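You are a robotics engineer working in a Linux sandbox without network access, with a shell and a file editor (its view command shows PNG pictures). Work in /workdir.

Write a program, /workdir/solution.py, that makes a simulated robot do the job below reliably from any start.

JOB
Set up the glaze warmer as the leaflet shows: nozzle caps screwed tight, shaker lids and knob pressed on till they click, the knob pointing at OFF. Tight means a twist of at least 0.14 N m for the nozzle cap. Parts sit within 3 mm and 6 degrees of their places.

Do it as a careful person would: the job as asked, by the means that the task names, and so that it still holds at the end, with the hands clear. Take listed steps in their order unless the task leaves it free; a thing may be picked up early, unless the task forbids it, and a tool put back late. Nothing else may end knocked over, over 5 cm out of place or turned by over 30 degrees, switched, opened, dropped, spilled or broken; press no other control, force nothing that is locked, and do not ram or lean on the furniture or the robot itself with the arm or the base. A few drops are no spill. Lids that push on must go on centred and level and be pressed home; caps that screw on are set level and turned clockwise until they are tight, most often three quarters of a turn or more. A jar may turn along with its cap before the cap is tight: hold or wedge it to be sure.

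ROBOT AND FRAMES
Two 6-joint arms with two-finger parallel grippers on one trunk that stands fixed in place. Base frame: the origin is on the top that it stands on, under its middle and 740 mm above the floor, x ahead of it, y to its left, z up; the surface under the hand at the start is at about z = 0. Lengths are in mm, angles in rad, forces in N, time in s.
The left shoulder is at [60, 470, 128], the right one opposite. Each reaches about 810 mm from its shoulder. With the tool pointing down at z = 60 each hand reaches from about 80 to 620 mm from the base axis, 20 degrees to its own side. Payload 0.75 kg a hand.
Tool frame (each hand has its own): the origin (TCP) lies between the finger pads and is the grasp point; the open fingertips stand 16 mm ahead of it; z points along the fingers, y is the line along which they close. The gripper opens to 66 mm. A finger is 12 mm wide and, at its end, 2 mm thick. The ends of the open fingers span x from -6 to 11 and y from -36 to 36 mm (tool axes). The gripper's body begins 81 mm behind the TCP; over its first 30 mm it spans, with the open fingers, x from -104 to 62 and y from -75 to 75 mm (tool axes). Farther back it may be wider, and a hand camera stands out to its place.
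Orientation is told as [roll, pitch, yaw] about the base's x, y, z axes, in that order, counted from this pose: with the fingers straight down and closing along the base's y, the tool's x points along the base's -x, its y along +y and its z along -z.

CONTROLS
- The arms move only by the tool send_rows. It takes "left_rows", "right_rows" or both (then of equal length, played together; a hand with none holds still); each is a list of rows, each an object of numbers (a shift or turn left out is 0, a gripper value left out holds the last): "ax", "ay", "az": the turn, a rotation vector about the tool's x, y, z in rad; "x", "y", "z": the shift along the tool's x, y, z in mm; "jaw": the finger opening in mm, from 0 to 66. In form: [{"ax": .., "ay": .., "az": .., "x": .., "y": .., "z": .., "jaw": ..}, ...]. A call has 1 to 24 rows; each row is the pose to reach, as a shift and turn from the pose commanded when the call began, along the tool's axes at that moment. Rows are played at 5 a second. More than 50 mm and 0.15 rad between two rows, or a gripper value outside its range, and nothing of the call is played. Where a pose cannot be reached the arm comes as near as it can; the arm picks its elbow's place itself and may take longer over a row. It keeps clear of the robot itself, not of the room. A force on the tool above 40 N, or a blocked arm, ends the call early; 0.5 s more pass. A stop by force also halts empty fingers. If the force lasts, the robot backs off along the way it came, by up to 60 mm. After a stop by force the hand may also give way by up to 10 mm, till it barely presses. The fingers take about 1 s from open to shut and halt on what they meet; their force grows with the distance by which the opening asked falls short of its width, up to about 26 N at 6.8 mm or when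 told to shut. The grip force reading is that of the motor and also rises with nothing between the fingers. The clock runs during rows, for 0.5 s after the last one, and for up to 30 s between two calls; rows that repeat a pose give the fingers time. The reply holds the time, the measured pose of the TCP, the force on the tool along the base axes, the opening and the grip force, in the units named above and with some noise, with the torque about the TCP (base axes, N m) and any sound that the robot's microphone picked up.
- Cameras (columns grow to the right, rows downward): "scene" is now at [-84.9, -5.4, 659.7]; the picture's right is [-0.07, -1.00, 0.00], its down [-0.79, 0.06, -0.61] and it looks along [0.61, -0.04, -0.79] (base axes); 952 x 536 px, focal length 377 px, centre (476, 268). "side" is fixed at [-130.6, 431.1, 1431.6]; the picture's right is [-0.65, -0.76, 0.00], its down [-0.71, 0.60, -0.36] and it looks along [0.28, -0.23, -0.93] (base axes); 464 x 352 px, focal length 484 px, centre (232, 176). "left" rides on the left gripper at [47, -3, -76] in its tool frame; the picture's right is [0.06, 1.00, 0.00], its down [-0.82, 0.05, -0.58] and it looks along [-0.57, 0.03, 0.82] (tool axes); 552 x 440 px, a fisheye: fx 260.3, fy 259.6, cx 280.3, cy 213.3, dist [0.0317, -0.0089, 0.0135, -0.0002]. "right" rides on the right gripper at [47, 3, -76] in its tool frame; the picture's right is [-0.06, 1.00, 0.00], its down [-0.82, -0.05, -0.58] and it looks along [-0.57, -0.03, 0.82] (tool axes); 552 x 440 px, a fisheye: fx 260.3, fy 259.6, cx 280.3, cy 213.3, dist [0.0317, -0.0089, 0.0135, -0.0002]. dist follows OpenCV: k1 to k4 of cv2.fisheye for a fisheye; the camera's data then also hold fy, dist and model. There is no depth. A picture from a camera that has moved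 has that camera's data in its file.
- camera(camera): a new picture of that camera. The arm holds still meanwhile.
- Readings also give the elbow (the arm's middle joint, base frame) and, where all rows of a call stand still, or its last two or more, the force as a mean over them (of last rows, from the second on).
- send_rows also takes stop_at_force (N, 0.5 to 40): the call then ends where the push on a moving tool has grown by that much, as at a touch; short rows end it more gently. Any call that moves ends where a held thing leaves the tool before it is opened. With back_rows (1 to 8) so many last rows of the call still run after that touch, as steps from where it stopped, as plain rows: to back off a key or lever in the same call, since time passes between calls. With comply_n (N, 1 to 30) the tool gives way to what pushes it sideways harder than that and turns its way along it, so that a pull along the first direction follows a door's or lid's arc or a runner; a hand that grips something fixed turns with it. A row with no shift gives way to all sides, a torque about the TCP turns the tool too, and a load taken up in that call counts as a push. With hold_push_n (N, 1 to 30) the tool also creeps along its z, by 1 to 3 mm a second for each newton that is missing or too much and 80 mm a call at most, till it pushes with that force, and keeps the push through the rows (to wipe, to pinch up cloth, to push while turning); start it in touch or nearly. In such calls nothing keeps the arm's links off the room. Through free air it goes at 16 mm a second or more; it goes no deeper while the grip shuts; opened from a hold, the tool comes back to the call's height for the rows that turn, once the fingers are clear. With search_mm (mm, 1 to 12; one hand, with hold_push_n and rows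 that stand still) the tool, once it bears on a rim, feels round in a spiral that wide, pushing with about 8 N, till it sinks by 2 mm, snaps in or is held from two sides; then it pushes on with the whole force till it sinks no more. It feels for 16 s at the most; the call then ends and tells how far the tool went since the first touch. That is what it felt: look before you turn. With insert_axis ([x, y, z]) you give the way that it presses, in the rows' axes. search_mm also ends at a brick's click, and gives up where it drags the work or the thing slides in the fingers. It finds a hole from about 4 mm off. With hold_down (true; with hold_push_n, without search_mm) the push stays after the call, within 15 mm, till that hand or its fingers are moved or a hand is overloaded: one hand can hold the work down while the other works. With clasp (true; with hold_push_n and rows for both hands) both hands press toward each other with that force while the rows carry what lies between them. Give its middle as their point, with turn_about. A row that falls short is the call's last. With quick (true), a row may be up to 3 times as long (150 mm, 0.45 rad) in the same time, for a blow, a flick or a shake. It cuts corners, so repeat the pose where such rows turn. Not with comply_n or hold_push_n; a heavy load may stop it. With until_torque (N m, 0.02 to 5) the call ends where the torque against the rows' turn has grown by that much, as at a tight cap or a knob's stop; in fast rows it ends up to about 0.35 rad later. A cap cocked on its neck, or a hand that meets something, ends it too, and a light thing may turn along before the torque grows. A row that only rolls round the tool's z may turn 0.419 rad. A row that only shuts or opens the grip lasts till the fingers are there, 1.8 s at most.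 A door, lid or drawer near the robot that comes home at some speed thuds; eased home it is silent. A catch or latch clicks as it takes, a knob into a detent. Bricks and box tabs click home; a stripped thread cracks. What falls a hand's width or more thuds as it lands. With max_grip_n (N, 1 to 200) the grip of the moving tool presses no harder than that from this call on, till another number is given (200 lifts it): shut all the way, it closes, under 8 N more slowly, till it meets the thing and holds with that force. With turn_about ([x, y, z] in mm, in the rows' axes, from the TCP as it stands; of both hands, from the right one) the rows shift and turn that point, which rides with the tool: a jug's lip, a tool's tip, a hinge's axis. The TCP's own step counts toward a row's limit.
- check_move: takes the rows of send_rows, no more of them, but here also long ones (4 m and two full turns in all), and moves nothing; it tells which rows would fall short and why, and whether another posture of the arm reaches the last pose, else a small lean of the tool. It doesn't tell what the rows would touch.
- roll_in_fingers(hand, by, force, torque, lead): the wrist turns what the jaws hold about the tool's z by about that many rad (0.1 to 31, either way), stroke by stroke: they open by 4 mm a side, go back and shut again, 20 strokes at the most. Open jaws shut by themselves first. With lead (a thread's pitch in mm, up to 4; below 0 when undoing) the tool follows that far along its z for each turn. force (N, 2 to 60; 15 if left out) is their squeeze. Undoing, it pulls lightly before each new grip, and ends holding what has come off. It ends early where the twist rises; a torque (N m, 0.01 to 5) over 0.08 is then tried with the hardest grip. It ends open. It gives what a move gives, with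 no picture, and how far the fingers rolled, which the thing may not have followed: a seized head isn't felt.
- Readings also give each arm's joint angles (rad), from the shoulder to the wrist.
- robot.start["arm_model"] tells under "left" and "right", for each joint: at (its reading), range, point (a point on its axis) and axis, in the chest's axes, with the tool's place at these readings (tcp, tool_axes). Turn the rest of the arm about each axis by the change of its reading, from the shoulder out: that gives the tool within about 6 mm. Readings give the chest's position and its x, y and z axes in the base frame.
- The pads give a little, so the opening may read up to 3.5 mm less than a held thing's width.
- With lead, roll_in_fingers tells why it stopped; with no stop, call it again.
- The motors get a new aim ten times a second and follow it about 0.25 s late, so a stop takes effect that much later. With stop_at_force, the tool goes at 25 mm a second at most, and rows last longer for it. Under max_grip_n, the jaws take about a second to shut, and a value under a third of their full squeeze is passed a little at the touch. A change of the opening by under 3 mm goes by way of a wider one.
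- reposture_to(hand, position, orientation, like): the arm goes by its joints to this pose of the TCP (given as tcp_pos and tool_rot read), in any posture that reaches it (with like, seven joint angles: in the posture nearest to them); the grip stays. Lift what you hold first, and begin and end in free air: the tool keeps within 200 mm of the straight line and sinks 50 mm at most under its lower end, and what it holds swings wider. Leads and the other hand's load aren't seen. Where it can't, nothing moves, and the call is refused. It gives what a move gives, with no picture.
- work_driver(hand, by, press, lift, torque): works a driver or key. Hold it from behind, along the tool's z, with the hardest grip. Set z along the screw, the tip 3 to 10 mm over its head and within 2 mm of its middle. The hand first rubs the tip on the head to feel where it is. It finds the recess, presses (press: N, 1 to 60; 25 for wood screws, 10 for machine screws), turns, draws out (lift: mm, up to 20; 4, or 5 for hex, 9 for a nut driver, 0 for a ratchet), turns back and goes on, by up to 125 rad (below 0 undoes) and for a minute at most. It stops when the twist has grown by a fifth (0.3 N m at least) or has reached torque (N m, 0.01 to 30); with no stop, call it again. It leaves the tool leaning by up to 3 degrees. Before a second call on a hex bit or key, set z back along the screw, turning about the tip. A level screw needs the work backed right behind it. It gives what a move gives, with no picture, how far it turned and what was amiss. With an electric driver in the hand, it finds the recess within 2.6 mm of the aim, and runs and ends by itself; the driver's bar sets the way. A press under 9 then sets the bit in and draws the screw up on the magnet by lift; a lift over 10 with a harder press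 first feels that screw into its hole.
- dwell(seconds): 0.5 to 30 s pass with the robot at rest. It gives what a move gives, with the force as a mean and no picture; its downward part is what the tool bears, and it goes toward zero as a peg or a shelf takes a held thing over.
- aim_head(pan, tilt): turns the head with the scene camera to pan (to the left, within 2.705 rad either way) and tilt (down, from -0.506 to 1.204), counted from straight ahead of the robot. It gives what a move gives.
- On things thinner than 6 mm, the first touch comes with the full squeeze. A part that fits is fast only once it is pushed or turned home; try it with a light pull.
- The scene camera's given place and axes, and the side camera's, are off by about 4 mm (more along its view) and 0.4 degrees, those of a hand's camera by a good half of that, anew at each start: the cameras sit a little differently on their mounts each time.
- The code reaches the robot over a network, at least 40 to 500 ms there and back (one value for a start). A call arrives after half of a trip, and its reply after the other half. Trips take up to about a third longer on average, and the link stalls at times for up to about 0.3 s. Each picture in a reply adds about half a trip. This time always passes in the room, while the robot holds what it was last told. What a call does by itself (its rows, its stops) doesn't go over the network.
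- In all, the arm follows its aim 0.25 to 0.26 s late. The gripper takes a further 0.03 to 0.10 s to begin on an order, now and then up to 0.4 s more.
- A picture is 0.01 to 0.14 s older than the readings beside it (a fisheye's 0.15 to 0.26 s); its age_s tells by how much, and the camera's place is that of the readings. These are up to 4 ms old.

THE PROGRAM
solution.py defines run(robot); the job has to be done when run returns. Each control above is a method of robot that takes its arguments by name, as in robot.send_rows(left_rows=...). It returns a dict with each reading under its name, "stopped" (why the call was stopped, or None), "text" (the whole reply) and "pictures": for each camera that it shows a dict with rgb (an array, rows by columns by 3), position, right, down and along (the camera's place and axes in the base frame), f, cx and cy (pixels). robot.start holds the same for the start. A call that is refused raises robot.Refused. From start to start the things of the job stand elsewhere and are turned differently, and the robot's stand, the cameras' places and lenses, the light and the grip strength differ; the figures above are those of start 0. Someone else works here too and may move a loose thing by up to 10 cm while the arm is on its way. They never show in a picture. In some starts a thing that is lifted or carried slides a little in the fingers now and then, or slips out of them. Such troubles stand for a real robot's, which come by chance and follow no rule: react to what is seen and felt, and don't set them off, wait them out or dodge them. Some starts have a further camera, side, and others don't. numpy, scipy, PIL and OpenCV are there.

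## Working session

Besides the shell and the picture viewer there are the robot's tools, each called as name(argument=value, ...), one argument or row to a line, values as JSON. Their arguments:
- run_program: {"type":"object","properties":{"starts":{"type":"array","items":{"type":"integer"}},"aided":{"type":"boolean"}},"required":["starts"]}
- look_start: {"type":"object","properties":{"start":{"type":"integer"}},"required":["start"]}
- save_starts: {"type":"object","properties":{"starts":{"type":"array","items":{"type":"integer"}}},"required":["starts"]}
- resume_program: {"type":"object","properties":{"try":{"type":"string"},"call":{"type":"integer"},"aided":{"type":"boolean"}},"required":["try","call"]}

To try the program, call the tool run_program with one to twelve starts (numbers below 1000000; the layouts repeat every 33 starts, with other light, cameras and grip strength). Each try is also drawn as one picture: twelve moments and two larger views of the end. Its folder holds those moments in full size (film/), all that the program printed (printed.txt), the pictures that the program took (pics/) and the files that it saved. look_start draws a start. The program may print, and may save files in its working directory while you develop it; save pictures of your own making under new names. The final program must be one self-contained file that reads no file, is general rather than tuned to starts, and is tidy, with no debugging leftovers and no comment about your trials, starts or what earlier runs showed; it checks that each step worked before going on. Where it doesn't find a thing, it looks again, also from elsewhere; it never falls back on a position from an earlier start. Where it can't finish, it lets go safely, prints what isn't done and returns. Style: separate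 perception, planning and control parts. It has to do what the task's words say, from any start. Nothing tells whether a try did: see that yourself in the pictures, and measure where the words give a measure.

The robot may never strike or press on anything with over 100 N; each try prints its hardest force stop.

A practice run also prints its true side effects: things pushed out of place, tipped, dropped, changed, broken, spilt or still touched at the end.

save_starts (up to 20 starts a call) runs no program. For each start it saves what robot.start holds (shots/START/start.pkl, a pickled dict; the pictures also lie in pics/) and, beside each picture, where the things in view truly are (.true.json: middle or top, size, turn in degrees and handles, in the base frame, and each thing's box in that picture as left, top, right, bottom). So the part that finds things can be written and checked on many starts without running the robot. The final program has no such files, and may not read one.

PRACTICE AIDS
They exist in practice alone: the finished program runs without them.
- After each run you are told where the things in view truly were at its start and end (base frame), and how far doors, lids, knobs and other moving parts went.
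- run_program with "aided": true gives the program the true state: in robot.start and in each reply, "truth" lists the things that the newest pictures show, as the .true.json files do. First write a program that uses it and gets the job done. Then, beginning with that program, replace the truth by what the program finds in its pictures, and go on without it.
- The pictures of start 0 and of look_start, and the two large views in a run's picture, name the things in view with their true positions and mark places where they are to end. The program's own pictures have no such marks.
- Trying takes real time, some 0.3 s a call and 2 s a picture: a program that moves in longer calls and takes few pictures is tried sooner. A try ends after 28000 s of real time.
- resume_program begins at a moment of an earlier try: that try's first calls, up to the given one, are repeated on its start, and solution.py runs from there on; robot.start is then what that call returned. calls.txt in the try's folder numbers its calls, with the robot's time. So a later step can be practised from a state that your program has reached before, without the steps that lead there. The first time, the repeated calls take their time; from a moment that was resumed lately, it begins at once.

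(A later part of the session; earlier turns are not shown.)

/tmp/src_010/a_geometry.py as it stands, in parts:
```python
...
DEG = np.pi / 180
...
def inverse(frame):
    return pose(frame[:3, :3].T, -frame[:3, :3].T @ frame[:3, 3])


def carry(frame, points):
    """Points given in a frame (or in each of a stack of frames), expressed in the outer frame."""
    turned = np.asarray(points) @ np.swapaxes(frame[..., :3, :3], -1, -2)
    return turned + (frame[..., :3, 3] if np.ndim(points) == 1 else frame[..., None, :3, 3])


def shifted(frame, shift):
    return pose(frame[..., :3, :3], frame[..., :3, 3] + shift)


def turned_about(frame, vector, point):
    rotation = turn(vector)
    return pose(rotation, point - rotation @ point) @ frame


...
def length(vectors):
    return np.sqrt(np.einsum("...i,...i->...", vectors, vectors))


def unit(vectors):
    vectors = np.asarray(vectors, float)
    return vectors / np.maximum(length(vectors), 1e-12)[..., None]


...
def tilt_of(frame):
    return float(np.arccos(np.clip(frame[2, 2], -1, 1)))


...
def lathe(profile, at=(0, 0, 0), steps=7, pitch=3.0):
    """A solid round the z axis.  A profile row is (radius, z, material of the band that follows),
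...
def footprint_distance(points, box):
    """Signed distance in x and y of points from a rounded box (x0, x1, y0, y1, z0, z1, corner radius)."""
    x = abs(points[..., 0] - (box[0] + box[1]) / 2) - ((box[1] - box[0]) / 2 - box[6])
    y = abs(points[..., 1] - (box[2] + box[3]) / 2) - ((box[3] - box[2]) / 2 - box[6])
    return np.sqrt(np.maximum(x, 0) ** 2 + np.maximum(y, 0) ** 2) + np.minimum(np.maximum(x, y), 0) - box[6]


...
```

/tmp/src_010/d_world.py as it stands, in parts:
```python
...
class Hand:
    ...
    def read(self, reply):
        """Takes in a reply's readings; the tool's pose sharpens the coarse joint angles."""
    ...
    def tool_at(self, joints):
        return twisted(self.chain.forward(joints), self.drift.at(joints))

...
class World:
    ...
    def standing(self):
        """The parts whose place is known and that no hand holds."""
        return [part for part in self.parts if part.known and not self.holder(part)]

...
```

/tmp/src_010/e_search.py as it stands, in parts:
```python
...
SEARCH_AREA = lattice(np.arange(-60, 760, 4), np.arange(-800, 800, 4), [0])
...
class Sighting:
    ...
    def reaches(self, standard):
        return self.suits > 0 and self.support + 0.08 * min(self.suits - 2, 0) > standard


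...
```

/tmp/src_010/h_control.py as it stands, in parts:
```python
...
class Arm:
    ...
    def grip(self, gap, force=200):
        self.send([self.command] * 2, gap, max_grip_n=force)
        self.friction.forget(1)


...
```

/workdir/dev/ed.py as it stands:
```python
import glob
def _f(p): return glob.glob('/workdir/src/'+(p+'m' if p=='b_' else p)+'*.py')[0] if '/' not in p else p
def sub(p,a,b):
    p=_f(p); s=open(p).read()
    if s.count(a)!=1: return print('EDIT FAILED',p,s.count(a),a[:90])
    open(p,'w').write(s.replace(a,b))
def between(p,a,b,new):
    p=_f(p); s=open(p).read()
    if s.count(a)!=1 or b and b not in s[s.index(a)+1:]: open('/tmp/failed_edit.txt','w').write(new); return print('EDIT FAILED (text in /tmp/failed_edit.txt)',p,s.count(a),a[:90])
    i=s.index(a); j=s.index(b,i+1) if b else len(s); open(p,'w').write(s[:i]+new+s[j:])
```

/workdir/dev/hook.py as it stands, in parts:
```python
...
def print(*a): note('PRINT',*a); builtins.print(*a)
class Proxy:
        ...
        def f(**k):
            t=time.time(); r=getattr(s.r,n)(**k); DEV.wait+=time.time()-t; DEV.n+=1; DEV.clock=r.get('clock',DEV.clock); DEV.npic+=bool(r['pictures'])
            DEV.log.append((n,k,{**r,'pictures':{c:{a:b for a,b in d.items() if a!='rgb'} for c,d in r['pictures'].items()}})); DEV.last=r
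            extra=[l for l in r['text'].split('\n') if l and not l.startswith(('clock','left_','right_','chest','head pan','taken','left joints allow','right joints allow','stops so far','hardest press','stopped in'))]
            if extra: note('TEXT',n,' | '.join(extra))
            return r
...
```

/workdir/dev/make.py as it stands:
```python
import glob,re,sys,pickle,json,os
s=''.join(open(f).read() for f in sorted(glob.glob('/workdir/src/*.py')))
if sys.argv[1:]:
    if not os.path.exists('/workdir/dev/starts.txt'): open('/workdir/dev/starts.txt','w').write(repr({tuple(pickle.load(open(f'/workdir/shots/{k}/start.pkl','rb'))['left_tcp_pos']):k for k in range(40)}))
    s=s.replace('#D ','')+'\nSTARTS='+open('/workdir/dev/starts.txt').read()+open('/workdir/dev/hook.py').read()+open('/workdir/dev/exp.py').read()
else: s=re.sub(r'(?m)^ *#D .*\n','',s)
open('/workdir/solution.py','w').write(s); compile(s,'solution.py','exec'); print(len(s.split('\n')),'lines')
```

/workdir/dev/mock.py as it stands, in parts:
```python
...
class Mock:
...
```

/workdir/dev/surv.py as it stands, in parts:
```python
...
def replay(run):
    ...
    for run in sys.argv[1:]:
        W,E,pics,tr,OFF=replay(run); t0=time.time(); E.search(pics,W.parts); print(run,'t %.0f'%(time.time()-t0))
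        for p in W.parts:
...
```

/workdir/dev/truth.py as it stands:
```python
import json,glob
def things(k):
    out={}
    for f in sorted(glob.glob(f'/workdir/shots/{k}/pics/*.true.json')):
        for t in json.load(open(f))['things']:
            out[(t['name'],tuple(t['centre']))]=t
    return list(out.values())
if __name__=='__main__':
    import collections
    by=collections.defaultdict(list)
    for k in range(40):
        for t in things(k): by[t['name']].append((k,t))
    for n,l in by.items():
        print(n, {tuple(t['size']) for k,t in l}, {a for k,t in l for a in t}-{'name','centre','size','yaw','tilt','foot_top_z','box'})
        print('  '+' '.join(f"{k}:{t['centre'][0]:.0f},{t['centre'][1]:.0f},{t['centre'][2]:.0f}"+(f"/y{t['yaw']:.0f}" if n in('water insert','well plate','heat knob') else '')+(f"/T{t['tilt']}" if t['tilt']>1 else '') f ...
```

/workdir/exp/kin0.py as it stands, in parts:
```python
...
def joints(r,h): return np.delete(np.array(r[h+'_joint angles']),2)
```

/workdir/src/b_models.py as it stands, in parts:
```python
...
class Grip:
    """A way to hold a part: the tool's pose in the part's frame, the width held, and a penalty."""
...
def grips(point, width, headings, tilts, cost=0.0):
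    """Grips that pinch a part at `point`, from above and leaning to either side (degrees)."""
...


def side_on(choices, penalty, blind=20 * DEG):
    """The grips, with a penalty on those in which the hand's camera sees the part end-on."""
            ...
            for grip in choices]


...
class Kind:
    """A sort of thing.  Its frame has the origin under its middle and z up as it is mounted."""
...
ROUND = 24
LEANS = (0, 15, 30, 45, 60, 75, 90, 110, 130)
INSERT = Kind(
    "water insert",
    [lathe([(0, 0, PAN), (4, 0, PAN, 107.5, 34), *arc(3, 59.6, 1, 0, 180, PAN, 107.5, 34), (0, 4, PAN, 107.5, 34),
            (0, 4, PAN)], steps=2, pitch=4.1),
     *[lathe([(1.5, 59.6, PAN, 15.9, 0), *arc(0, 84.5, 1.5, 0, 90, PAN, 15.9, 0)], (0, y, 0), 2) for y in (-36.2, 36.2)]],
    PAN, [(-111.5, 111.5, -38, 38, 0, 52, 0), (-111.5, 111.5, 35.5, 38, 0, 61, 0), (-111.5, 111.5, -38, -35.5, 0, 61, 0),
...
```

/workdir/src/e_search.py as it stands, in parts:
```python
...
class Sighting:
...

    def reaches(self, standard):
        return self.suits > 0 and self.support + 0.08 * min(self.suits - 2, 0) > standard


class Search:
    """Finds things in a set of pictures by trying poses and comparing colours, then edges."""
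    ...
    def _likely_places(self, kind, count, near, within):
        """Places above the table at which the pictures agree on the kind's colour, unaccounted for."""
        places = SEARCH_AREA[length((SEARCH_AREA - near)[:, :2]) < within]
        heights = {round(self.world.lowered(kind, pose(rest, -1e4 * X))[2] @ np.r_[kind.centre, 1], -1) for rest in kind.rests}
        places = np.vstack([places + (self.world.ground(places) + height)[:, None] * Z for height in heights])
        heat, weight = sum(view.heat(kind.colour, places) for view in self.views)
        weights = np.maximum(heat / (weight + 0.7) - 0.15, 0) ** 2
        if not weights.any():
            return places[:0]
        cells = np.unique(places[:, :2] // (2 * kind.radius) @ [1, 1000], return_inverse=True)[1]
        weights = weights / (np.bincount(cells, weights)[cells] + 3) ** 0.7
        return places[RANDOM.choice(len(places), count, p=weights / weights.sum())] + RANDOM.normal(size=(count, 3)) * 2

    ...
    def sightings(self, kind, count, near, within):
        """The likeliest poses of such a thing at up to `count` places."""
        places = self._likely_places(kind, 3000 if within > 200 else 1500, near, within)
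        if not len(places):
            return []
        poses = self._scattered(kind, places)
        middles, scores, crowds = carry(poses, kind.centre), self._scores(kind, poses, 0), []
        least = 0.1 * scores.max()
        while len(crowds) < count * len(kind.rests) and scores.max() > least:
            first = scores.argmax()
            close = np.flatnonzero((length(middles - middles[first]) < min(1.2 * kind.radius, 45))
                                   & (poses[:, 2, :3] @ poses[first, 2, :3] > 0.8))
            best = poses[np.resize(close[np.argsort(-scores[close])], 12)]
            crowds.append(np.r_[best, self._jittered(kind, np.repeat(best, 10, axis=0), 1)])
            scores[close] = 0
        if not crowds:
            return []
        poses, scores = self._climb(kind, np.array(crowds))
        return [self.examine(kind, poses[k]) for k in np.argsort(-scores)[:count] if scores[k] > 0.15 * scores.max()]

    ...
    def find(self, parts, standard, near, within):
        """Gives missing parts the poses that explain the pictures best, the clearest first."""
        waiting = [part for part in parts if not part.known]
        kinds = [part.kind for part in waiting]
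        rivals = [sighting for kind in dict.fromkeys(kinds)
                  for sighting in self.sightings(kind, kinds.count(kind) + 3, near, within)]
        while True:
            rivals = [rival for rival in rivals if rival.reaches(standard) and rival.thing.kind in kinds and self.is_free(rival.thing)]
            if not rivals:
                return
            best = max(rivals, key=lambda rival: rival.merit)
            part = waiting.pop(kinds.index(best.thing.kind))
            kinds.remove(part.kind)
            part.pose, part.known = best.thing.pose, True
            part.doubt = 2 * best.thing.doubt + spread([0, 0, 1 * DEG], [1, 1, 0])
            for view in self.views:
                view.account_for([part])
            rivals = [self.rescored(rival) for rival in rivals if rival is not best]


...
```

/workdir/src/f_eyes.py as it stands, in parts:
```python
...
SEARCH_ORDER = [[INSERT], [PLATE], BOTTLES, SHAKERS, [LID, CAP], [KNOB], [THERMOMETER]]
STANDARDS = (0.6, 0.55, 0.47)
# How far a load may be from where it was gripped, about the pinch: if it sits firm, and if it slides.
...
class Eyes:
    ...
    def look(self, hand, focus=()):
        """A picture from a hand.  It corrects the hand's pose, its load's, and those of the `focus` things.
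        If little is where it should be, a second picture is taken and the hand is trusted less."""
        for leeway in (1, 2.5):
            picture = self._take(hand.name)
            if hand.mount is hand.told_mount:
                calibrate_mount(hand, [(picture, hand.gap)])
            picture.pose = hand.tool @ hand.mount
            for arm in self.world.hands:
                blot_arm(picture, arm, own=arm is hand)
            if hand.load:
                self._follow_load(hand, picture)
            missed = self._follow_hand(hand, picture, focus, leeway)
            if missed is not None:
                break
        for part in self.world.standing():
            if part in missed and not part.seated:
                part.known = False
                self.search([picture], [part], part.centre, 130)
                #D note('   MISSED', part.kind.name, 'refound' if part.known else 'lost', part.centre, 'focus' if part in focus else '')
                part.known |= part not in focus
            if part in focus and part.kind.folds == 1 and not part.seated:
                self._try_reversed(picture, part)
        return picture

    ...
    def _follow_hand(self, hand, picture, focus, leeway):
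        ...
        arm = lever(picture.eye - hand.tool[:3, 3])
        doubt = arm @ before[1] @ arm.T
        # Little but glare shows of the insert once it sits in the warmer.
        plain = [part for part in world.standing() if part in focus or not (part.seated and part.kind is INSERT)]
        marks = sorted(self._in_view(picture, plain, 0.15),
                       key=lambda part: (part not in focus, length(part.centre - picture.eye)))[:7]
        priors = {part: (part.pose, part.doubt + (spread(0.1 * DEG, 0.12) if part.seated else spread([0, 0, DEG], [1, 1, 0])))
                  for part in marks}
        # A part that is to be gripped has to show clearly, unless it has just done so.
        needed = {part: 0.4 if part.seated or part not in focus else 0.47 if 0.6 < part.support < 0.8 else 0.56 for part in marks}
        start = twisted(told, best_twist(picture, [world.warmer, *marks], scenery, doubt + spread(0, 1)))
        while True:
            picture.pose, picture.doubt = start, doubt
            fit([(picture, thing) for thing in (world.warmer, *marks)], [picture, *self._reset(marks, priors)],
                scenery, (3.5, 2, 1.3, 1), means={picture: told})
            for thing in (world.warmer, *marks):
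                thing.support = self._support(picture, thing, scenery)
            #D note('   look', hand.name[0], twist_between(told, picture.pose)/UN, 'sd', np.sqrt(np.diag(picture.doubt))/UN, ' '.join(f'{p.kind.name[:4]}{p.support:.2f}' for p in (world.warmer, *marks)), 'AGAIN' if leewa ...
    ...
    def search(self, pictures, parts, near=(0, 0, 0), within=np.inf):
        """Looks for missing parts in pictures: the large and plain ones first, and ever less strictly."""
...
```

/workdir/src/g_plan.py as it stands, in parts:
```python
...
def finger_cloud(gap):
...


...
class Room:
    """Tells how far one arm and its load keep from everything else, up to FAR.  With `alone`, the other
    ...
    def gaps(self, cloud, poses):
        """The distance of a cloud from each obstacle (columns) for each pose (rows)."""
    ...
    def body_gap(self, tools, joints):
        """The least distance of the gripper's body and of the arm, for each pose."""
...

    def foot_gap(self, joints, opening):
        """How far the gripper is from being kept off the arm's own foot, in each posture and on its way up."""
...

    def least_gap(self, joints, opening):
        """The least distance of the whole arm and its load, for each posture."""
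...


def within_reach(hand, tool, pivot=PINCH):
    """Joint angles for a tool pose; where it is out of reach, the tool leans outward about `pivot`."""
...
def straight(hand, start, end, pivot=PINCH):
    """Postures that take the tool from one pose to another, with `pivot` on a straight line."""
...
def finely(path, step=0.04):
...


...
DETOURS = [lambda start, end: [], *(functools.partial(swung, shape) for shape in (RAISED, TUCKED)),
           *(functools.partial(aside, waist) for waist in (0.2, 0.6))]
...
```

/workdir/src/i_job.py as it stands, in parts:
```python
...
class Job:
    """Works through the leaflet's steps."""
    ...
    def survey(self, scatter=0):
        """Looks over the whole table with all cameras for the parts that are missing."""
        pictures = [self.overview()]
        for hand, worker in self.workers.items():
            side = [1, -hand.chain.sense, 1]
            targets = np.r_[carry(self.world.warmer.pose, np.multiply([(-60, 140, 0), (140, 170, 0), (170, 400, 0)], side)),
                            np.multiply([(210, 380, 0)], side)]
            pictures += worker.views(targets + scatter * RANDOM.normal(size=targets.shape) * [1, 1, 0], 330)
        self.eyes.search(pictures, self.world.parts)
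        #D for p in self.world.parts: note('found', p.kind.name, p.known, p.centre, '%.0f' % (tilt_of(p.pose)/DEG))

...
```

View /workdir/v/a.png

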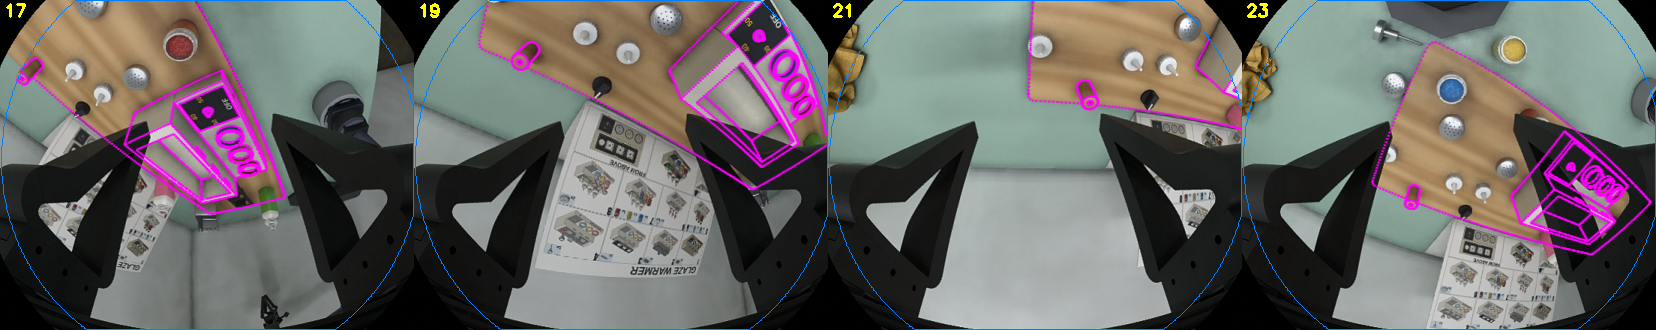

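```bash
cd /workdir; cat > /tmp/e3.py <<'E'
import sys; sys.path.insert(0,'dev')
from ed import *
sub('f_','STANDARDS = (0.6, 0.55, 0.47)','STANDARDS = (0.68, 0.66, 0.6, 0.55, 0.47)')
sub('e_','''    def reaches(self, standard):
        return self.suits > 0 and self.support + 0.08 * min(self.suits - 2, 0) > standard
''','''    def reaches(self, standard):
        """Less is asked of the insert, whose edges get lost in its glare."""
        needed = max(standard - 0.18, 0.4) if self.thing.kind is INSERT else standard
        return self.suits > 0 and self.support + 0.08 * min(self.suits - 2, 0) > needed
''')
sub('e_','''        places = SEARCH_AREA[length((SEARCH_AREA - near)[:, :2]) < within]
''','''        under_leaflet = footprint_distance(carry(inverse(self.world.leaflet.pose), SEARCH_AREA), (0, 500, -211, 211, 0, 0, 0)) < 0
        places = SEARCH_AREA[(length((SEARCH_AREA - near)[:, :2]) < within) & ~under_leaflet]
''')
sub('e_','while len(crowds) < count * len(kind.rests) and','while len(crowds) < count * (len(kind.rests) + 1) and')
sub('e_','part.pose, part.known = best.thing.pose, True','part.pose, part.known, part.support = best.thing.pose, True, best.support')
sub('f_','''        # A part that is to be gripped has to show clearly, unless it has just done so.
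''','''        # A part that is to be gripped has to show clearly, or nearly as clearly as it did before.
''')
sub('i_','''        """Looks over the whole table with all cameras for the parts that are missing."""''','''        """Looks over the whole table with all cameras for the parts that are missing or doubtful."""''')
sub('i_','''        self.eyes.search(pictures, self.world.parts)
''','''        for part in self.world.standing():
            part.known = part.seated or not part.support < 0.68
        self.eyes.search(pictures, self.world.parts)
''')
sub('i_',"'%.0f' % (tilt_of(p.pose)/DEG))","'%.0f %.2f' % (tilt_of(p.pose)/DEG, p.support))")
E
python3 /tmp/e3.py; grep -n "def footprint_distance" -A8 src/a_geometry.py; sed -i "s/print(run,'t %.0f'%(time.time()-t0))/print(run,'t %.0f'%(time.time()-t0),' '.join('%s%.2f'%(p.kind.name[:3],p.support) for p in W.parts))/" dev/surv.py; (OMP_NUM_THREADS=1 python3 dev/surv.py 012_{10,11,14,17,18,25,26,29} > /tmp/o1 2>&1 &  OMP_NUM_THREADS=1 python3 dev/surv.py 010_{2,3,5,9,15,16,23,27} > /tmp/o2 2>&1; wait); cat /tmp/o1 /tmp/o2
```

```text
261:def footprint_distance(points, box):
262-    """Signed distance in x and y of points from a rounded box (x0, x1, y0, y1, z0, z1, corner radius)."""
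263-    x = abs(points[..., 0] - (box[0] + box[1]) / 2) - ((box[1] - box[0]) / 2 - box[6])
264-    y = abs(points[..., 1] - (box[2] + box[3]) / 2) - ((box[3] - box[2]) / 2 - box[6])
265-    return np.sqrt(np.maximum(x, 0) ** 2 + np.maximum(y, 0) ** 2) + np.minimum(np.maximum(x, y), 0) - box[6]
266-
267-
268-def box_distance(points, box):
269-    """Signed distance of points from a rounded box."""
012_10 t 36 wat0.62 wel0.82 cho0.79 str0.85 pan0.84 red0.85 yel0.84 blu0.71 hea0.80 the0.78 noz0.89 sha0.89 noz0.86 sha0.87 noz0.80 sha0.73
012_11 t 31 wat0.60 wel0.81 cho0.78 str0.85 pan0.87 red0.80 yel0.87 blu0.72 hea0.82 the0.77 noz0.88 sha0.90 noz0.86 sha0.88 noz0.89 sha0.79
012_14 t 34 wat0.53 wel0.70 cho0.70 str0.76 pan0.80 red0.83 yel0.85 blu0.70 hea0.80 the0.75 noz0.88 sha0.91 noz0.89 sha0.86 noz0.80 sha0.76
012_17 t 28 wat0.75 wel0.83 cho0.77 str0.85 pan0.85 red0.79 yel0.85 blu0.77 hea0.83 the0.70 noz0.90 sha0.90 noz0.88 sha0.91 noz0.87 sha0.88
012_18 t 34 wat0.72 wel0.75 cho0.74 str0.89 pan0.87 red0.77 yel0.82 blu0.81 hea0.67 the0.75 noz0.91 sha0.88 noz0.86 sha0.85 noz0.84 sha0.83
012_25 t 33 wat0.76 wel0.81 cho0.64 str0.83 pan0.82 red0.73 yel0.85 blu0.81 hea0.80 the0.81 noz0.86 sha0.88 noz0.90 sha0.85 noz0.84 sha0.84
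012_26 t 27 wat0.56 wel0.82 cho0.71 str0.83 pan0.82 red0.74 yel0.84 blu0.78 hea0.84 the0.74 noz0.88 sha0.90 noz0.90 sha0.89 noz0.84 sha0.85
012_29 t 28 wat0.67 wel0.80 cho0.79 str0.79 pan0.87 red0.84 yel0.77 blu0.69 hea0.82 the0.73 noz0.86 sha0.91 noz0.91 sha0.88 noz0.84 sha0.82
010_2 t 55 wat0.62 wel0.63 cho0.64 str0.67 pan0.85 red0.83 yel0.86 blu0.86 hea0.80 the0.71 noz0.90 sha0.91 noz0.85 sha0.88 noz0.85 sha0.80
010_3 t 29 wat0.61 wel0.75 cho0.82 str0.87 pan0.86 red0.69 yel0.83 blu0.83 hea0.82 the0.69 noz0.85 sha0.87 noz0.87 sha0.86 noz0.84 sha0.80
010_5 t 28 wat0.73 wel0.83 cho0.79 str0.80 pan0.83 red0.76 yel0.84 blu0.87 hea0.75 the0.72 noz0.88 sha0.87 noz0.86 sha0.85 noz0.84 sha0.74
010_9 t 28 wat0.62 wel0.83 cho0.70 str0.90 pan0.85 red0.77 yel0.80 blu0.73 hea0.83 the0.76 noz0.87 sha0.91 noz0.85 sha0.87 noz0.76 sha0.87
010_15 t 36 wat0.59 wel0.77 cho0.78 str0.83 pan0.88 red0.82 yel0.76 blu0.77 hea0.79 the0.66 noz0.83 sha0.86 noz0.88 sha0.83 noz0.83 sha0.72
010_16 t 30 wat0.70 wel0.84 cho0.78 str0.84 pan0.89 red0.86 yel0.83 blu0.80 hea0.77 the0.75 noz0.88 sha0.87 noz0.87 sha0.92 noz0.86 sha0.84
010_23 t 30 wat0.74 wel0.82 cho0.85 str0.80 pan0.86 red0.78 yel0.85 blu0.75 hea0.82 the0.76 noz0.88 sha0.91 noz0.88 sha0.87 noz0.85 sha0.77
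010_27 t 35 wat0.76 wel0.83 cho0.77 str0.86 pan0.77 red0.84 yel0.77 blu0.67 hea0.75 the0.74 noz0.85 sha0.86 noz0.84 sha0.87 noz0.80 sha0.76
```

```bash
cd /workdir; cat dev/plans.py; cat dev/mock.py
```

```text
"""first transfer for each seat in each cached world: python3 dev/plans.py layouts.."""
import sys; ks=sys.argv[1:]; sys.argv=sys.argv[:1]
exec(open('/workdir/dev/mock.py').read())
for k in ks:
    cache=pickle.load(open(f'/workdir/dev/worlds/{k}.pkl','rb')); R=Mock(pickle.load(open(f'/workdir/shots/{k}/start.pkl','rb'))); J=Job(R); W=J.world
    for h in W.hands: h.joints=PARKED
    J.eyes.overview(); J.eyes.search()
    for s in J.seats:
        p=J.find(s.kind); r=min(length((p.centre-h.chain.shoulder)[:2]) for h in W.hands)
        if length(p.centre)>60:
            t=Planner(W,p).transfer(g:=s.stop())
            if t is None: print(k,s.label,'NONE',p.centre,'r %.0f'%r,flush=True)
            elif r<172 or t.cost>13:
                T=p.pose@t.grip.pose; print(k,s.label,'r %.0f'%r,'cost %.1f'%t.cost,'final' if t.stop is g else 'via','w %.0f foot %.0f'%(t.grip.width,Room(W,t.hand).foot_gap(t.hand.joints_for(T),min(t.grip.width+9,66))),'lean %.0f ytilt %.0f'%(180-tilt_of(T)/DEG,np.arcsin(T[2,1])/DEG),flush=True)
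        p.pose=s.pose; p.seated=True
"""kinematic dry run of the job on cached worlds: python3 dev/mock.py layout.. (V=1 for all notes)"""
import glob,sys,pickle,time,os,traceback
exec(compile(''.join(open(f).read() for f in sorted(glob.glob('/workdir/src/*.py'))).replace('#D ',''),'/workdir/solution.py','exec'))
np.set_printoptions(precision=1,suppress=True,linewidth=250,floatmode='fixed'); UN=np.r_[DEG,DEG,DEG,1,1,1]
class DEV: last=None
def wanted(s): return True
def note(*a):
    if os.environ.get('V') or a[0]=='PLAN' and (os.environ.get('P') or not isinstance(a[3],str) or float(a[4].split()[1])>6) or a[0]==' route' and float(a[2].split()[1])<-3 and os.environ.get('P'): print('%.0f'%R.t,*a)
class Mock:
    class Refused(Exception): pass
    def __init__(s,start):
        s.start=start; s.W=World(start); s.q={h.name:h.joints for h in s.W.hands}; s.c=dict(s.q); s.gap={'left':66,'right':66}; s.t=0; s.n=0; s.pics=0; s.turn=0; s.F=Friction()
    def reply(s,**k):
        r={'stopped':None,'text':'',**k}; s.n+=1; s.t+=.75
        for h in s.W.hands:
            n=h.name; T=h.chain.forward(s.q[n]); r.update({n+'_tcp_pos':T[:3,3],n+'_tool_rot':Rotation.from_matrix(T[:3,:3]@DOWN).as_euler('xyz'),n+'_joint angles':np.insert(s.q[n],2,0),n+'_finger_gap':s.gap[n],n+'_torque':Z*(.06+.6*max(s.turn-12.3,0)),n+'_force':np.zeros(3)})
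        DEV.last=r; return r
    def aim_head(s,**k): return s.reply()
    def reposture_to(s,hand,like,**k): s.c[hand]=np.delete(like,2); return s.reply()
    def send_rows(s,**k):
        for h in s.W.hands:
            n=h.name; rows=k.get(n+'_rows',[]); T=h.chain.forward(s.c[n]); assert len(rows)<=24
            for r in rows:
                s.t+=.2; c=h.chain.solve(T@pose(turn(np.array([r['ax'],r['ay'],r['az']])),(r['x'],r['y'],r['z'])))
                if abs(c-s.c[n]).max()>.45: print('JUMP',c*10,s.c[n]*10)
                load=J.world.hands[n=='right'].load
                if any(f.name=='binds' for f in traceback.extract_stack()): s.turn+=abs(c-s.c[n])[5]
                s.c[n]=c; s.q[n]=np.clip(s.q[n],c-s.F.lead(c,1),c-s.F.lead(c,-1))
                if 'jaw' in r: s.gap[n]=r['jaw'] or s.width-1
                if s.turn>12.5 and 'jaw' in r: s.turn=0
        return s.reply(**({'heard':'snap'} if any(f.name=='press' for f in traceback.extract_stack()) else {}))
_sz=Worker.seize
def seize(s,part,width,*a,**k): R.width=width; return _sz(s,part,width,*a,**k)
Worker.seize=seize
def look(s,hand,focus=()):
    R.pics+=1; R.t+=1
    for p in s.world.parts: p.support=.9
    return 1
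def overview(s):
    W=s.world
    if not W.warmer.known:
        W.warmer.pose,W.leaflet.pose,ps=cache; W.warmer.known=W.leaflet.known=True
    return 1
def search(s,*a):
    for p,q in zip(s.world.parts,cache[2]):
        if not p.known: p.pose,p.known=q,True
def confirm(s,hand,part): return look(s,hand)
Eyes.look,Eyes.overview,Eyes.search,Eyes.confirm=look,overview,search,confirm
for k in sys.argv[1:]:
    cache=pickle.load(open(f'/workdir/dev/worlds/{k}.pkl','rb')); R=Mock(pickle.load(open(f'/workdir/shots/{k}/start.pkl','rb'))); J=Job(R); t=time.time(); print('==',k); J.run(); print('views',[sum(viewpoint(J.world,h,carry(s.pose,s.kind.centre),170+s.kind.radius/2) is not None for h in J.world.hands) for s in J.seats]); print('sim %.0f calls %d pics %d cpu %.0f'%(R.t,R.n,R.pics,time.time()-t))
```

```bash
cd /workdir; cat > /tmp/w.py <<'E'
import sys; sys.path.insert(0,'/workdir/dev')
from surv import *
for run in sys.argv[1:]:
    W,E,pics,tr,OFF=replay(run); E.search(pics,W.parts); assert all(p.known for p in W.parts)
    pickle.dump((W.warmer.pose,W.leaflet.pose,[p.pose for p in W.parts]),open(f'/workdir/dev/worlds/{run.split("_")[1]}.pkl','wb'))
E
sed -i "s/if s.turn>12.5 and 'jaw' in r: s.turn=0/if any(f.name=='mount' for f in traceback.extract_stack()): s.turn=0/" dev/mock.py
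export OMP_NUM_THREADS=1; (python3 /tmp/w.py 012_14 012_17; python3 dev/plans.py 14 17; python3 dev/mock.py 14 3 ) > /tmp/o1 2>&1 & (python3 /tmp/w.py 010_2; python3 dev/plans.py 2;  python3 dev/mock.py 27 11) > /tmp/o2 2>&1; wait; cat /tmp/o1 /tmp/o2 | cut -c1-170
```

```text
14 thermometer r 126 cost 27.8 final w 33 foot -0 lean 41 ytilt 11
14 yellow shaker r 151 cost 1.0 final w 40 foot 19 lean 0 ytilt 0
17 chocolate bottle r 136 cost 3.0 final w 42 foot 23 lean 15 ytilt -0
17 blue shaker r 162 cost 0.7 final w 40 foot 30 lean 1 ytilt 1
== 14
113 PLAN thermometer right final cost 27.8 lean 41 30 [ 184.9 -486.7    9.6]
the left arm finds no free way
the left arm finds no free way
the left arm finds no free way
The glaze warmer is set up.
views [2, 2, 1, 2, 2, 2, 2, 2, 2, 2, 2, 2, 2, 2, 2, 2]
sim 1068 calls 419 pics 173 cpu 45
== 3
111 PLAN thermometer right [ 270.0 -462.4    1.2] cost 8.2 lean 13 13 [ 167.3 -329.3    9.7]
168 PLAN chocolate bottle left [110.0 240.0   0.0] cost 15.1 lean 33 60 [148.7 340.2  21.0]
220 PLAN strawberry bottle left [151.7 281.7  21.0] cost 15.2 lean 0 0 [243.2 595.1  21.0]
244 PLAN strawberry bottle left [130.0  80.0   0.0] cost 9.7 lean 45 45 [110.0 240.0  21.0]
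324 PLAN nozzle cap right [110.0  80.0   0.0] cost 7.9 lean 7 7 [428.9 -92.3  33.1]
554 PLAN nozzle cap right final cost 7.1 lean 30 30 [ 414.6 -190.4   33.2]
1052 PLAN shaker lid right [130.0   0.0   0.0] cost 10.8 lean 0 0 [ 346.1 -125.6   20.1]
1101 PLAN shaker lid right final cost 7.5 lean 30 30 [ 346.5 -203.5   20.1]
The glaze warmer is set up.
views [2, 2, 2, 1, 1, 2, 2, 2, 2, 2, 2, 2, 2, 2, 2, 2]
sim 1195 calls 466 pics 193 cpu 48
2 thermometer r 172 cost 15.3 via w 33 foot 8 lean 36 ytilt -15
2 strawberry bottle r 169 cost 0.8 final w 42 foot 43 lean 0 ytilt -0
== 27
109 PLAN thermometer right [ 250.0 -482.4    1.2] cost 8.0 lean 2 2 [ 145.5 -234.1    9.6]
197 PLAN strawberry bottle left [490.0 500.0   0.0] cost 26.9 lean 47 45 [ 72.3 327.4  20.9]
284 PLAN nozzle cap right final cost 6.1 lean 30 30 [ 382.7 -202.3   33.2]
700 PLAN nozzle cap right [ 110.0 -160.0    0.0] cost 11.6 lean 42 40 [ 412.3 -441.2   11.8]
1006 PLAN shaker lid right final cost 7.6 lean 30 30 [ 299.6 -177.4   20.1]
The glaze warmer is set up.
views [2, 2, 1, 2, 2, 2, 2, 2, 2, 2, 2, 2, 2, 2, 2, 2]
sim 1123 calls 438 pics 181 cpu 51
== 11
109 PLAN thermometer right [ 510.0 -422.4    1.2] cost 22.7 lean 33 33 [ 209.2 -482.4    9.7]
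the left arm finds no free way
the left arm finds no free way
the left arm finds no free way
897 PLAN red shaker right [210.0 200.0  12.0] cost 8.9 lean 45 45 [ 118.5 -198.4   19.9]
952 PLAN yellow shaker right [ 131.2 -301.2   19.9] cost 36.9 lean 33 0 [ 115.8 -351.3   20.0]
976 PLAN yellow shaker right [110.0 240.0   0.0] cost 9.0 lean 45 45 [ 110.0 -280.0   19.9]
The glaze warmer is set up.
views [2, 2, 1, 2, 2, 2, 2, 2, 2, 2, 2, 2, 2, 2, 2, 2]
sim 1178 calls 457 pics 189 cpu 59
```

```bash
cd /workdir; cat > dev/noway.py <<'E'
import sys; ks=sys.argv[1:]; sys.argv=sys.argv[:1]
exec(open('/workdir/dev/mock.py').read())
_r=route
def route(world,hand,goal,opening):
    p=_r(world,hand,goal,opening)
    if p is None:
        room=Room(world,hand); ends=np.array([hand.joints,goal]); print([f.name for f in traceback.extract_stack()][-5:],hand.load and hand.load.kind.name,opening,'\n',ends*10,'\n',hand.tool_at(ends)[:,:3,3],hand.tool_at(ends)[:,:3,2])
        for e in ends:
            T=hand.tool_at(e); up=straight(hand,T,shifted(T,Z*max(340-T[2,3],1))); ts=hand.tool_at(up)
            print(' body',room.body_gap(ts,up),'\n foot',room.foot_gap(up,opening),'\n fing',room.gaps(finger_cloud(round(opening)),ts).min(1),'\n all',room.least_gap(up,opening))
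        raise SystemExit
    return p
for k in ks:
    cache=pickle.load(open(f'/workdir/dev/worlds/{k}.pkl','rb')); R=Mock(pickle.load(open(f'/workdir/shots/{k}/start.pkl','rb'))); J=Job(R); J.run()
E
export OMP_NUM_THREADS=1; (P=1 python3 dev/noway.py 14 | tail -22 > /tmp/o1 2>&1 & P=1 python3 dev/noway.py 11 | tail -22 > /tmp/o2 2>&1; wait); cat /tmp/o1 /tmp/o2 | cut -c1-200
```

```text
45 PLAN water insert left final cost 0.8 lean 12 12 [461.9 347.5  55.1]
78 PLAN well plate left final cost 4.0 lean 0 0 [316.8 265.1  31.1]
113 PLAN thermometer right final cost 27.8 lean 41 30 [ 184.9 -486.7    9.6]
148 PLAN chocolate bottle left final cost 0.0 lean 0 0 [230.4 369.4  71.1]
179 PLAN strawberry bottle left final cost 1.7 lean 15 15 [428.4  40.2  71.2]
204 PLAN pandan bottle left final cost 4.6 lean 30 30 [218.3 286.1  71.2]
['fill', 'mount', 'bring', 'travel', 'route'] pandan bottle 41.0 
 [[12.7 -2.0 23.1 -5.2 12.6 21.2]
 [10.4  5.3  9.6  2.7 12.1 -5.7]] 
 [[216.3 284.6 108.0]
 [314.7 -61.9 210.8]] [[ 0.4  0.3 -0.9]
 [ 0.0 -0.5 -0.9]]
 body [25.0 22.5 17.0 12.2  7.8  4.0  0.8 -2.0 -4.4 -6.2 -7.6 -8.6 -9.2 -9.3 -9.1 -8.5 -7.4 -6.0 -4.2 -2.0  0.6] 
 foot [ 99.7 103.5 107.9 113.0 118.7 124.9 131.6 138.8 146.4 154.3 162.6 171.1 179.9 188.9 198.2 207.6 217.1 226.9 236.7 246.7 256.8] 
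 fing [25.0 25.0 25.0 25.0 25.0 25.0 25.0 25.0 25.0 25.0 25.0 25.0 25.0 25.0 25.0 25.0 25.0 25.0 25.0 25.0 25.0] 
 all [ 0.2 11.8 17.0 12.2  7.8  4.0  0.8 -2.0 -4.4 -6.2 -7.6 -8.6 -9.2 -9.3 -9.1 -8.5 -7.4 -6.0 -4.2 -2.0  0.6]
 body [25.0 25.0 25.0 25.0 25.0 25.0 25.0 25.0 25.0 25.0 25.0 25.0] 
 foot [427.9 432.7 437.7 443.0 448.4 454.1 459.9 464.3 467.0 470.4 473.4 478.2] 
 fing [25.0 25.0 25.0 25.0 25.0 25.0 25.0 25.0 25.0 25.0 25.0 25.0] 
 all [ 6.3  6.6 14.9 20.6 25.0 25.0 25.0 25.0 25.0 25.0 25.0 25.0]
44 PLAN water insert left final cost 0.6 lean 8 12 [500.3 306.6  54.5]
74 PLAN well plate left final cost 4.0 lean 0 0 [319.8 262.9  31.3]
109 PLAN thermometer right [ 510.0 -422.4    1.2] cost 22.7 lean 33 33 [ 209.2 -482.4    9.7]
134 PLAN thermometer right final cost 2.9 lean 39 38 [ 510.0 -460.0    9.6]
167 PLAN chocolate bottle left final cost 1.3 lean 15 15 [195.5 366.5  71.2]
199 PLAN strawberry bottle left final cost 1.8 lean 15 15 [116.9 226.5  59.2]
['fill', 'mount', 'bring', 'travel', 'route'] strawberry bottle 41.0 
 [[15.4 -2.3 23.0 -2.8 11.3 18.8]
 [10.3  5.2  9.0  1.3 15.0 -5.4]] 
 [[117.5 226.6  96.2]
 [317.1  -8.0 211.1]] [[ 0.3  0.1 -1.0]
 [ 0.0 -0.3 -1.0]]
 body [ 17.6  11.7   6.5   1.8  -2.4  -6.0  -9.0 -11.6 -13.6 -15.2 -16.4 -17.1 -17.4 -17.2 -16.7 -15.7 -14.4 -12.6 -10.4  -7.8  -4.7  -1.2] 
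 foot [104.1 111.7 119.4 123.2 127.5 132.5 138.0 144.1 150.6 157.5 164.8 172.4 180.3 188.6 197.1 205.8 214.7 223.9 233.2 242.6 252.2 262.0] 
 fing [25.0 25.0 25.0 25.0 25.0 25.0 25.0 25.0 25.0 25.0 25.0 25.0 25.0 25.0 25.0 25.0 25.0 25.0 25.0 25.0 25.0 25.0] 
 all [  0.2  11.7   6.5   1.8  -2.4  -6.0  -9.0 -11.6 -13.6 -15.2 -16.4 -17.1 -17.4 -17.2 -16.7 -15.7 -14.4 -12.6 -10.4  -7.8  -4.7  -1.2]
 body [25.0 25.0 25.0 25.0 25.0 25.0 25.0 25.0 25.0 25.0 25.0 25.0] 
 foot [406.3 411.8 417.6 423.5 429.6 436.0 439.5 441.8 445.0 450.1 452.9 455.4] 
 fing [25.0 25.0 25.0 25.0 25.0 25.0 25.0 25.0 25.0 25.0 25.0 25.0] 
 all [ 9.2 15.1 17.8 20.5 25.0 25.0 25.0 25.0 25.0 25.0 25.0 25.0]
```

```bash
cd /workdir; cat > /tmp/e4.py <<'E'
import sys; sys.path.insert(0,'dev')
from ed import *
between('g_','def route(world, hand, goal, opening):','        path = finely(np.array([*up','''def rising(hand, joints, slant):
    """Postures that lift the tool from this one in steps of 12 mm: straight up at first, and then, if the
    arm is folded, at a slant away from its shoulder."""
    tool = hand.tool_at(joints)
    outward = slant * (joints[2] > 1.8) * unit((tool[:3, 3] - hand.chain.shoulder) * [1, 1, 0])
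    path = np.array([within_reach(hand, shifted(tool, height * Z + max(height - 24, 0) * outward))
                     for height in np.arange(0, max(350 - tool[2, 3], 1), 12)])
    path[:, 5] = np.clip(np.unwrap(path[:, 5]) - path[0, 5] + joints[5], hand.chain.LOW[5], hand.chain.HIGH[5])
    return np.r_[[joints], path[1:]]


def route(world, hand, goal, opening):
    """A path of postures to the goal that keeps as low as is safe, or None if all would hit something."""
    room, ends = Room(world, hand), np.array([hand.joints, goal])
    levels, best, least_lack = hand.tool_at(ends)[:, 2, 3], None, np.inf
    at_ends = np.maximum(room.least_gap(ends, opening), [-np.inf, 0])
    lifts = [[rising(hand, end, slant) for end in ends] for slant in (0, 0.4)]
    for detour, rises, height in itertools.product(DETOURS, lifts, range(min(int(levels.min()), 340), 370, 30)):
        up, down = (rise[:1 + max(int((height - level) / 12), 0)] for rise, level in zip(rises, levels))
''')
between('b_','    return Kind(f"{name} shaker"','BOTTLES = [','''    end_to_end = [Grip(turned_about(grip.pose, np.pi / 2 * X, 30 * Z), grip.width, 16) for grip in grips(30 * Z, 60, (0, 180), (0,))]
    return Kind(f"{name} shaker", [lathe(profile)], colour, [(-20, 20, -20, 20, 0, 60, 20)], folds=ROUND,
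                rests=((0, 0), (90, 0)), grips=side_on(grips((0, 0, 36), 40, (0,), LEANS), 2) + end_to_end)


''')
E
python3 /tmp/e4.py; export OMP_NUM_THREADS=1; (python3 dev/mock.py 14 16 26 28 > /tmp/o1 2>&1 & python3 dev/mock.py 11 29 19 31 > /tmp/o2 2>&1; wait); cat /tmp/o1 /tmp/o2 | grep -v "^views" | cut -c1-170
```

```text
== 14
113 PLAN thermometer right final cost 27.8 lean 41 30 [ 184.9 -486.7    9.6]
The glaze warmer is set up.
sim 1041 calls 410 pics 169 cpu 45
== 16
73 PLAN well plate left final cost 6.8 lean 12 12 [375.3 261.9  31.4]
176 PLAN strawberry bottle left [170.0 279.0  21.0] cost 22.6 lean 24 20 [148.1 343.6  21.0]
197 PLAN strawberry bottle left [130.0 -80.0   0.0] cost 11.2 lean 45 45 [170.0 220.0  21.0]
The glaze warmer is set up.
sim 1089 calls 430 pics 181 cpu 36
== 26
110 PLAN thermometer right [ 370.0 -462.4    1.2] cost 19.2 lean 26 33 [ 205.5 -397.9   15.5]
929 PLAN blue shaker right [ 131.2 -261.2   19.9] cost 15.6 lean 15 0 [ 106.9 -319.0   19.8]
948 PLAN blue shaker right [110.0 220.0   0.0] cost 9.0 lean 45 45 [ 110.0 -240.0   19.8]
1007 PLAN shaker lid right final cost 7.6 lean 30 30 [ 290.6 -177.3   20.1]
The glaze warmer is set up.
sim 1118 calls 440 pics 181 cpu 61
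== 28
110 PLAN thermometer right final cost 10.7 lean 22 60 [498.1  -5.5  21.7]
228 PLAN nozzle cap right [130.0   0.0   0.0] cost 7.6 lean 0 0 [451.2 -84.7  33.0]
463 PLAN nozzle cap right final cost 7.1 lean 30 30 [ 452.7 -204.0   33.1]
910 PLAN yellow shaker right final cost 9.1 lean 45 45 [ 157.7 -190.8   19.9]
970 PLAN shaker lid right [110.0  80.0   0.0] cost 12.9 lean 15 15 [331.1 -95.0  20.1]
1021 PLAN shaker lid right final cost 7.5 lean 30 30 [ 368.4 -193.9   20.1]
1074 PLAN heat knob right [ 269.4 -221.0   12.0] cost 43.6 lean 38 55 [ 570.8 -162.6   10.8]
The glaze warmer is set up.
sim 1134 calls 443 pics 181 cpu 58
== 11
109 PLAN thermometer right [ 510.0 -422.4    1.2] cost 22.7 lean 33 33 [ 209.2 -482.4    9.7]
873 PLAN red shaker right [210.0 200.0  12.0] cost 8.9 lean 45 45 [ 118.5 -198.4   19.9]
929 PLAN yellow shaker right [ 131.2 -301.2   19.9] cost 36.9 lean 33 0 [ 115.8 -351.3   20.0]
952 PLAN yellow shaker right [110.0 240.0   0.0] cost 9.0 lean 45 45 [ 110.0 -280.0   19.9]
The glaze warmer is set up.
sim 1154 calls 448 pics 185 cpu 60
== 29
112 PLAN thermometer right [ 430.0 -442.4    1.2] cost 13.6 lean 33 33 [ 220.5 -411.6    9.6]
202 PLAN strawberry bottle left [130.0 -80.0   0.0] cost 10.5 lean 45 45 [154.5 340.1  21.2]
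283 PLAN nozzle cap right [130.0   0.0   0.0] cost 7.6 lean 0 0 [ 462.3 -123.9   33.1]
1007 PLAN shaker lid right final cost 7.7 lean 30 30 [ 422.3 -222.9   20.0]
The glaze warmer is set up.
sim 1114 calls 440 pics 184 cpu 46
== 19
177 PLAN strawberry bottle left [130.0 -80.0   0.0] cost 11.3 lean 45 45 [102.8 218.0  20.9]
886 PLAN red shaker right [110.0 160.0   0.0] cost 11.1 lean 33 60 [ 152.0 -291.0   19.9]
969 PLAN blue shaker right final cost 9.3 lean 15 15 [ 179.5 -424.4   30.2]
1070 PLAN heat knob right [ 249.0 -239.4   12.0] cost 10.1 lean 23 60 [ 536.7 -272.3   17.2]
The glaze warmer is set up.
sim 1127 calls 446 pics 184 cpu 35
== 31
112 PLAN thermometer right final cost 12.6 lean 29 60 [ 525.4 -227.1   17.2]
209 PLAN pandan bottle left [171.7 -38.3  21.0] cost 24.3 lean 24 20 [624.6 275.1  21.0]
234 PLAN pandan bottle right final cost 9.7 lean 45 45 [130.0 -80.0  21.0]
274 PLAN nozzle cap right [130.0   0.0   0.0] cost 7.2 lean 0 0 [ 426.0 -180.4   33.1]
1000 PLAN shaker lid right final cost 7.6 lean 30 30 [ 348.0 -180.3   20.1]
The glaze warmer is set up.
sim 1118 calls 435 pics 178 cpu 42
```

```bash
cd /workdir; cat > dev/exp.py <<'E'
def wanted(seat): return True
_tighten=Job.tighten
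def tighten(s,seat):
    if 'pandan' in seat.label: return _tighten(s,seat)
    seat.fast=True
Job.tighten=tighten
E
python3 dev/make.py dev; cp -r src /tmp/src_013
```

```text
2809 lines
```

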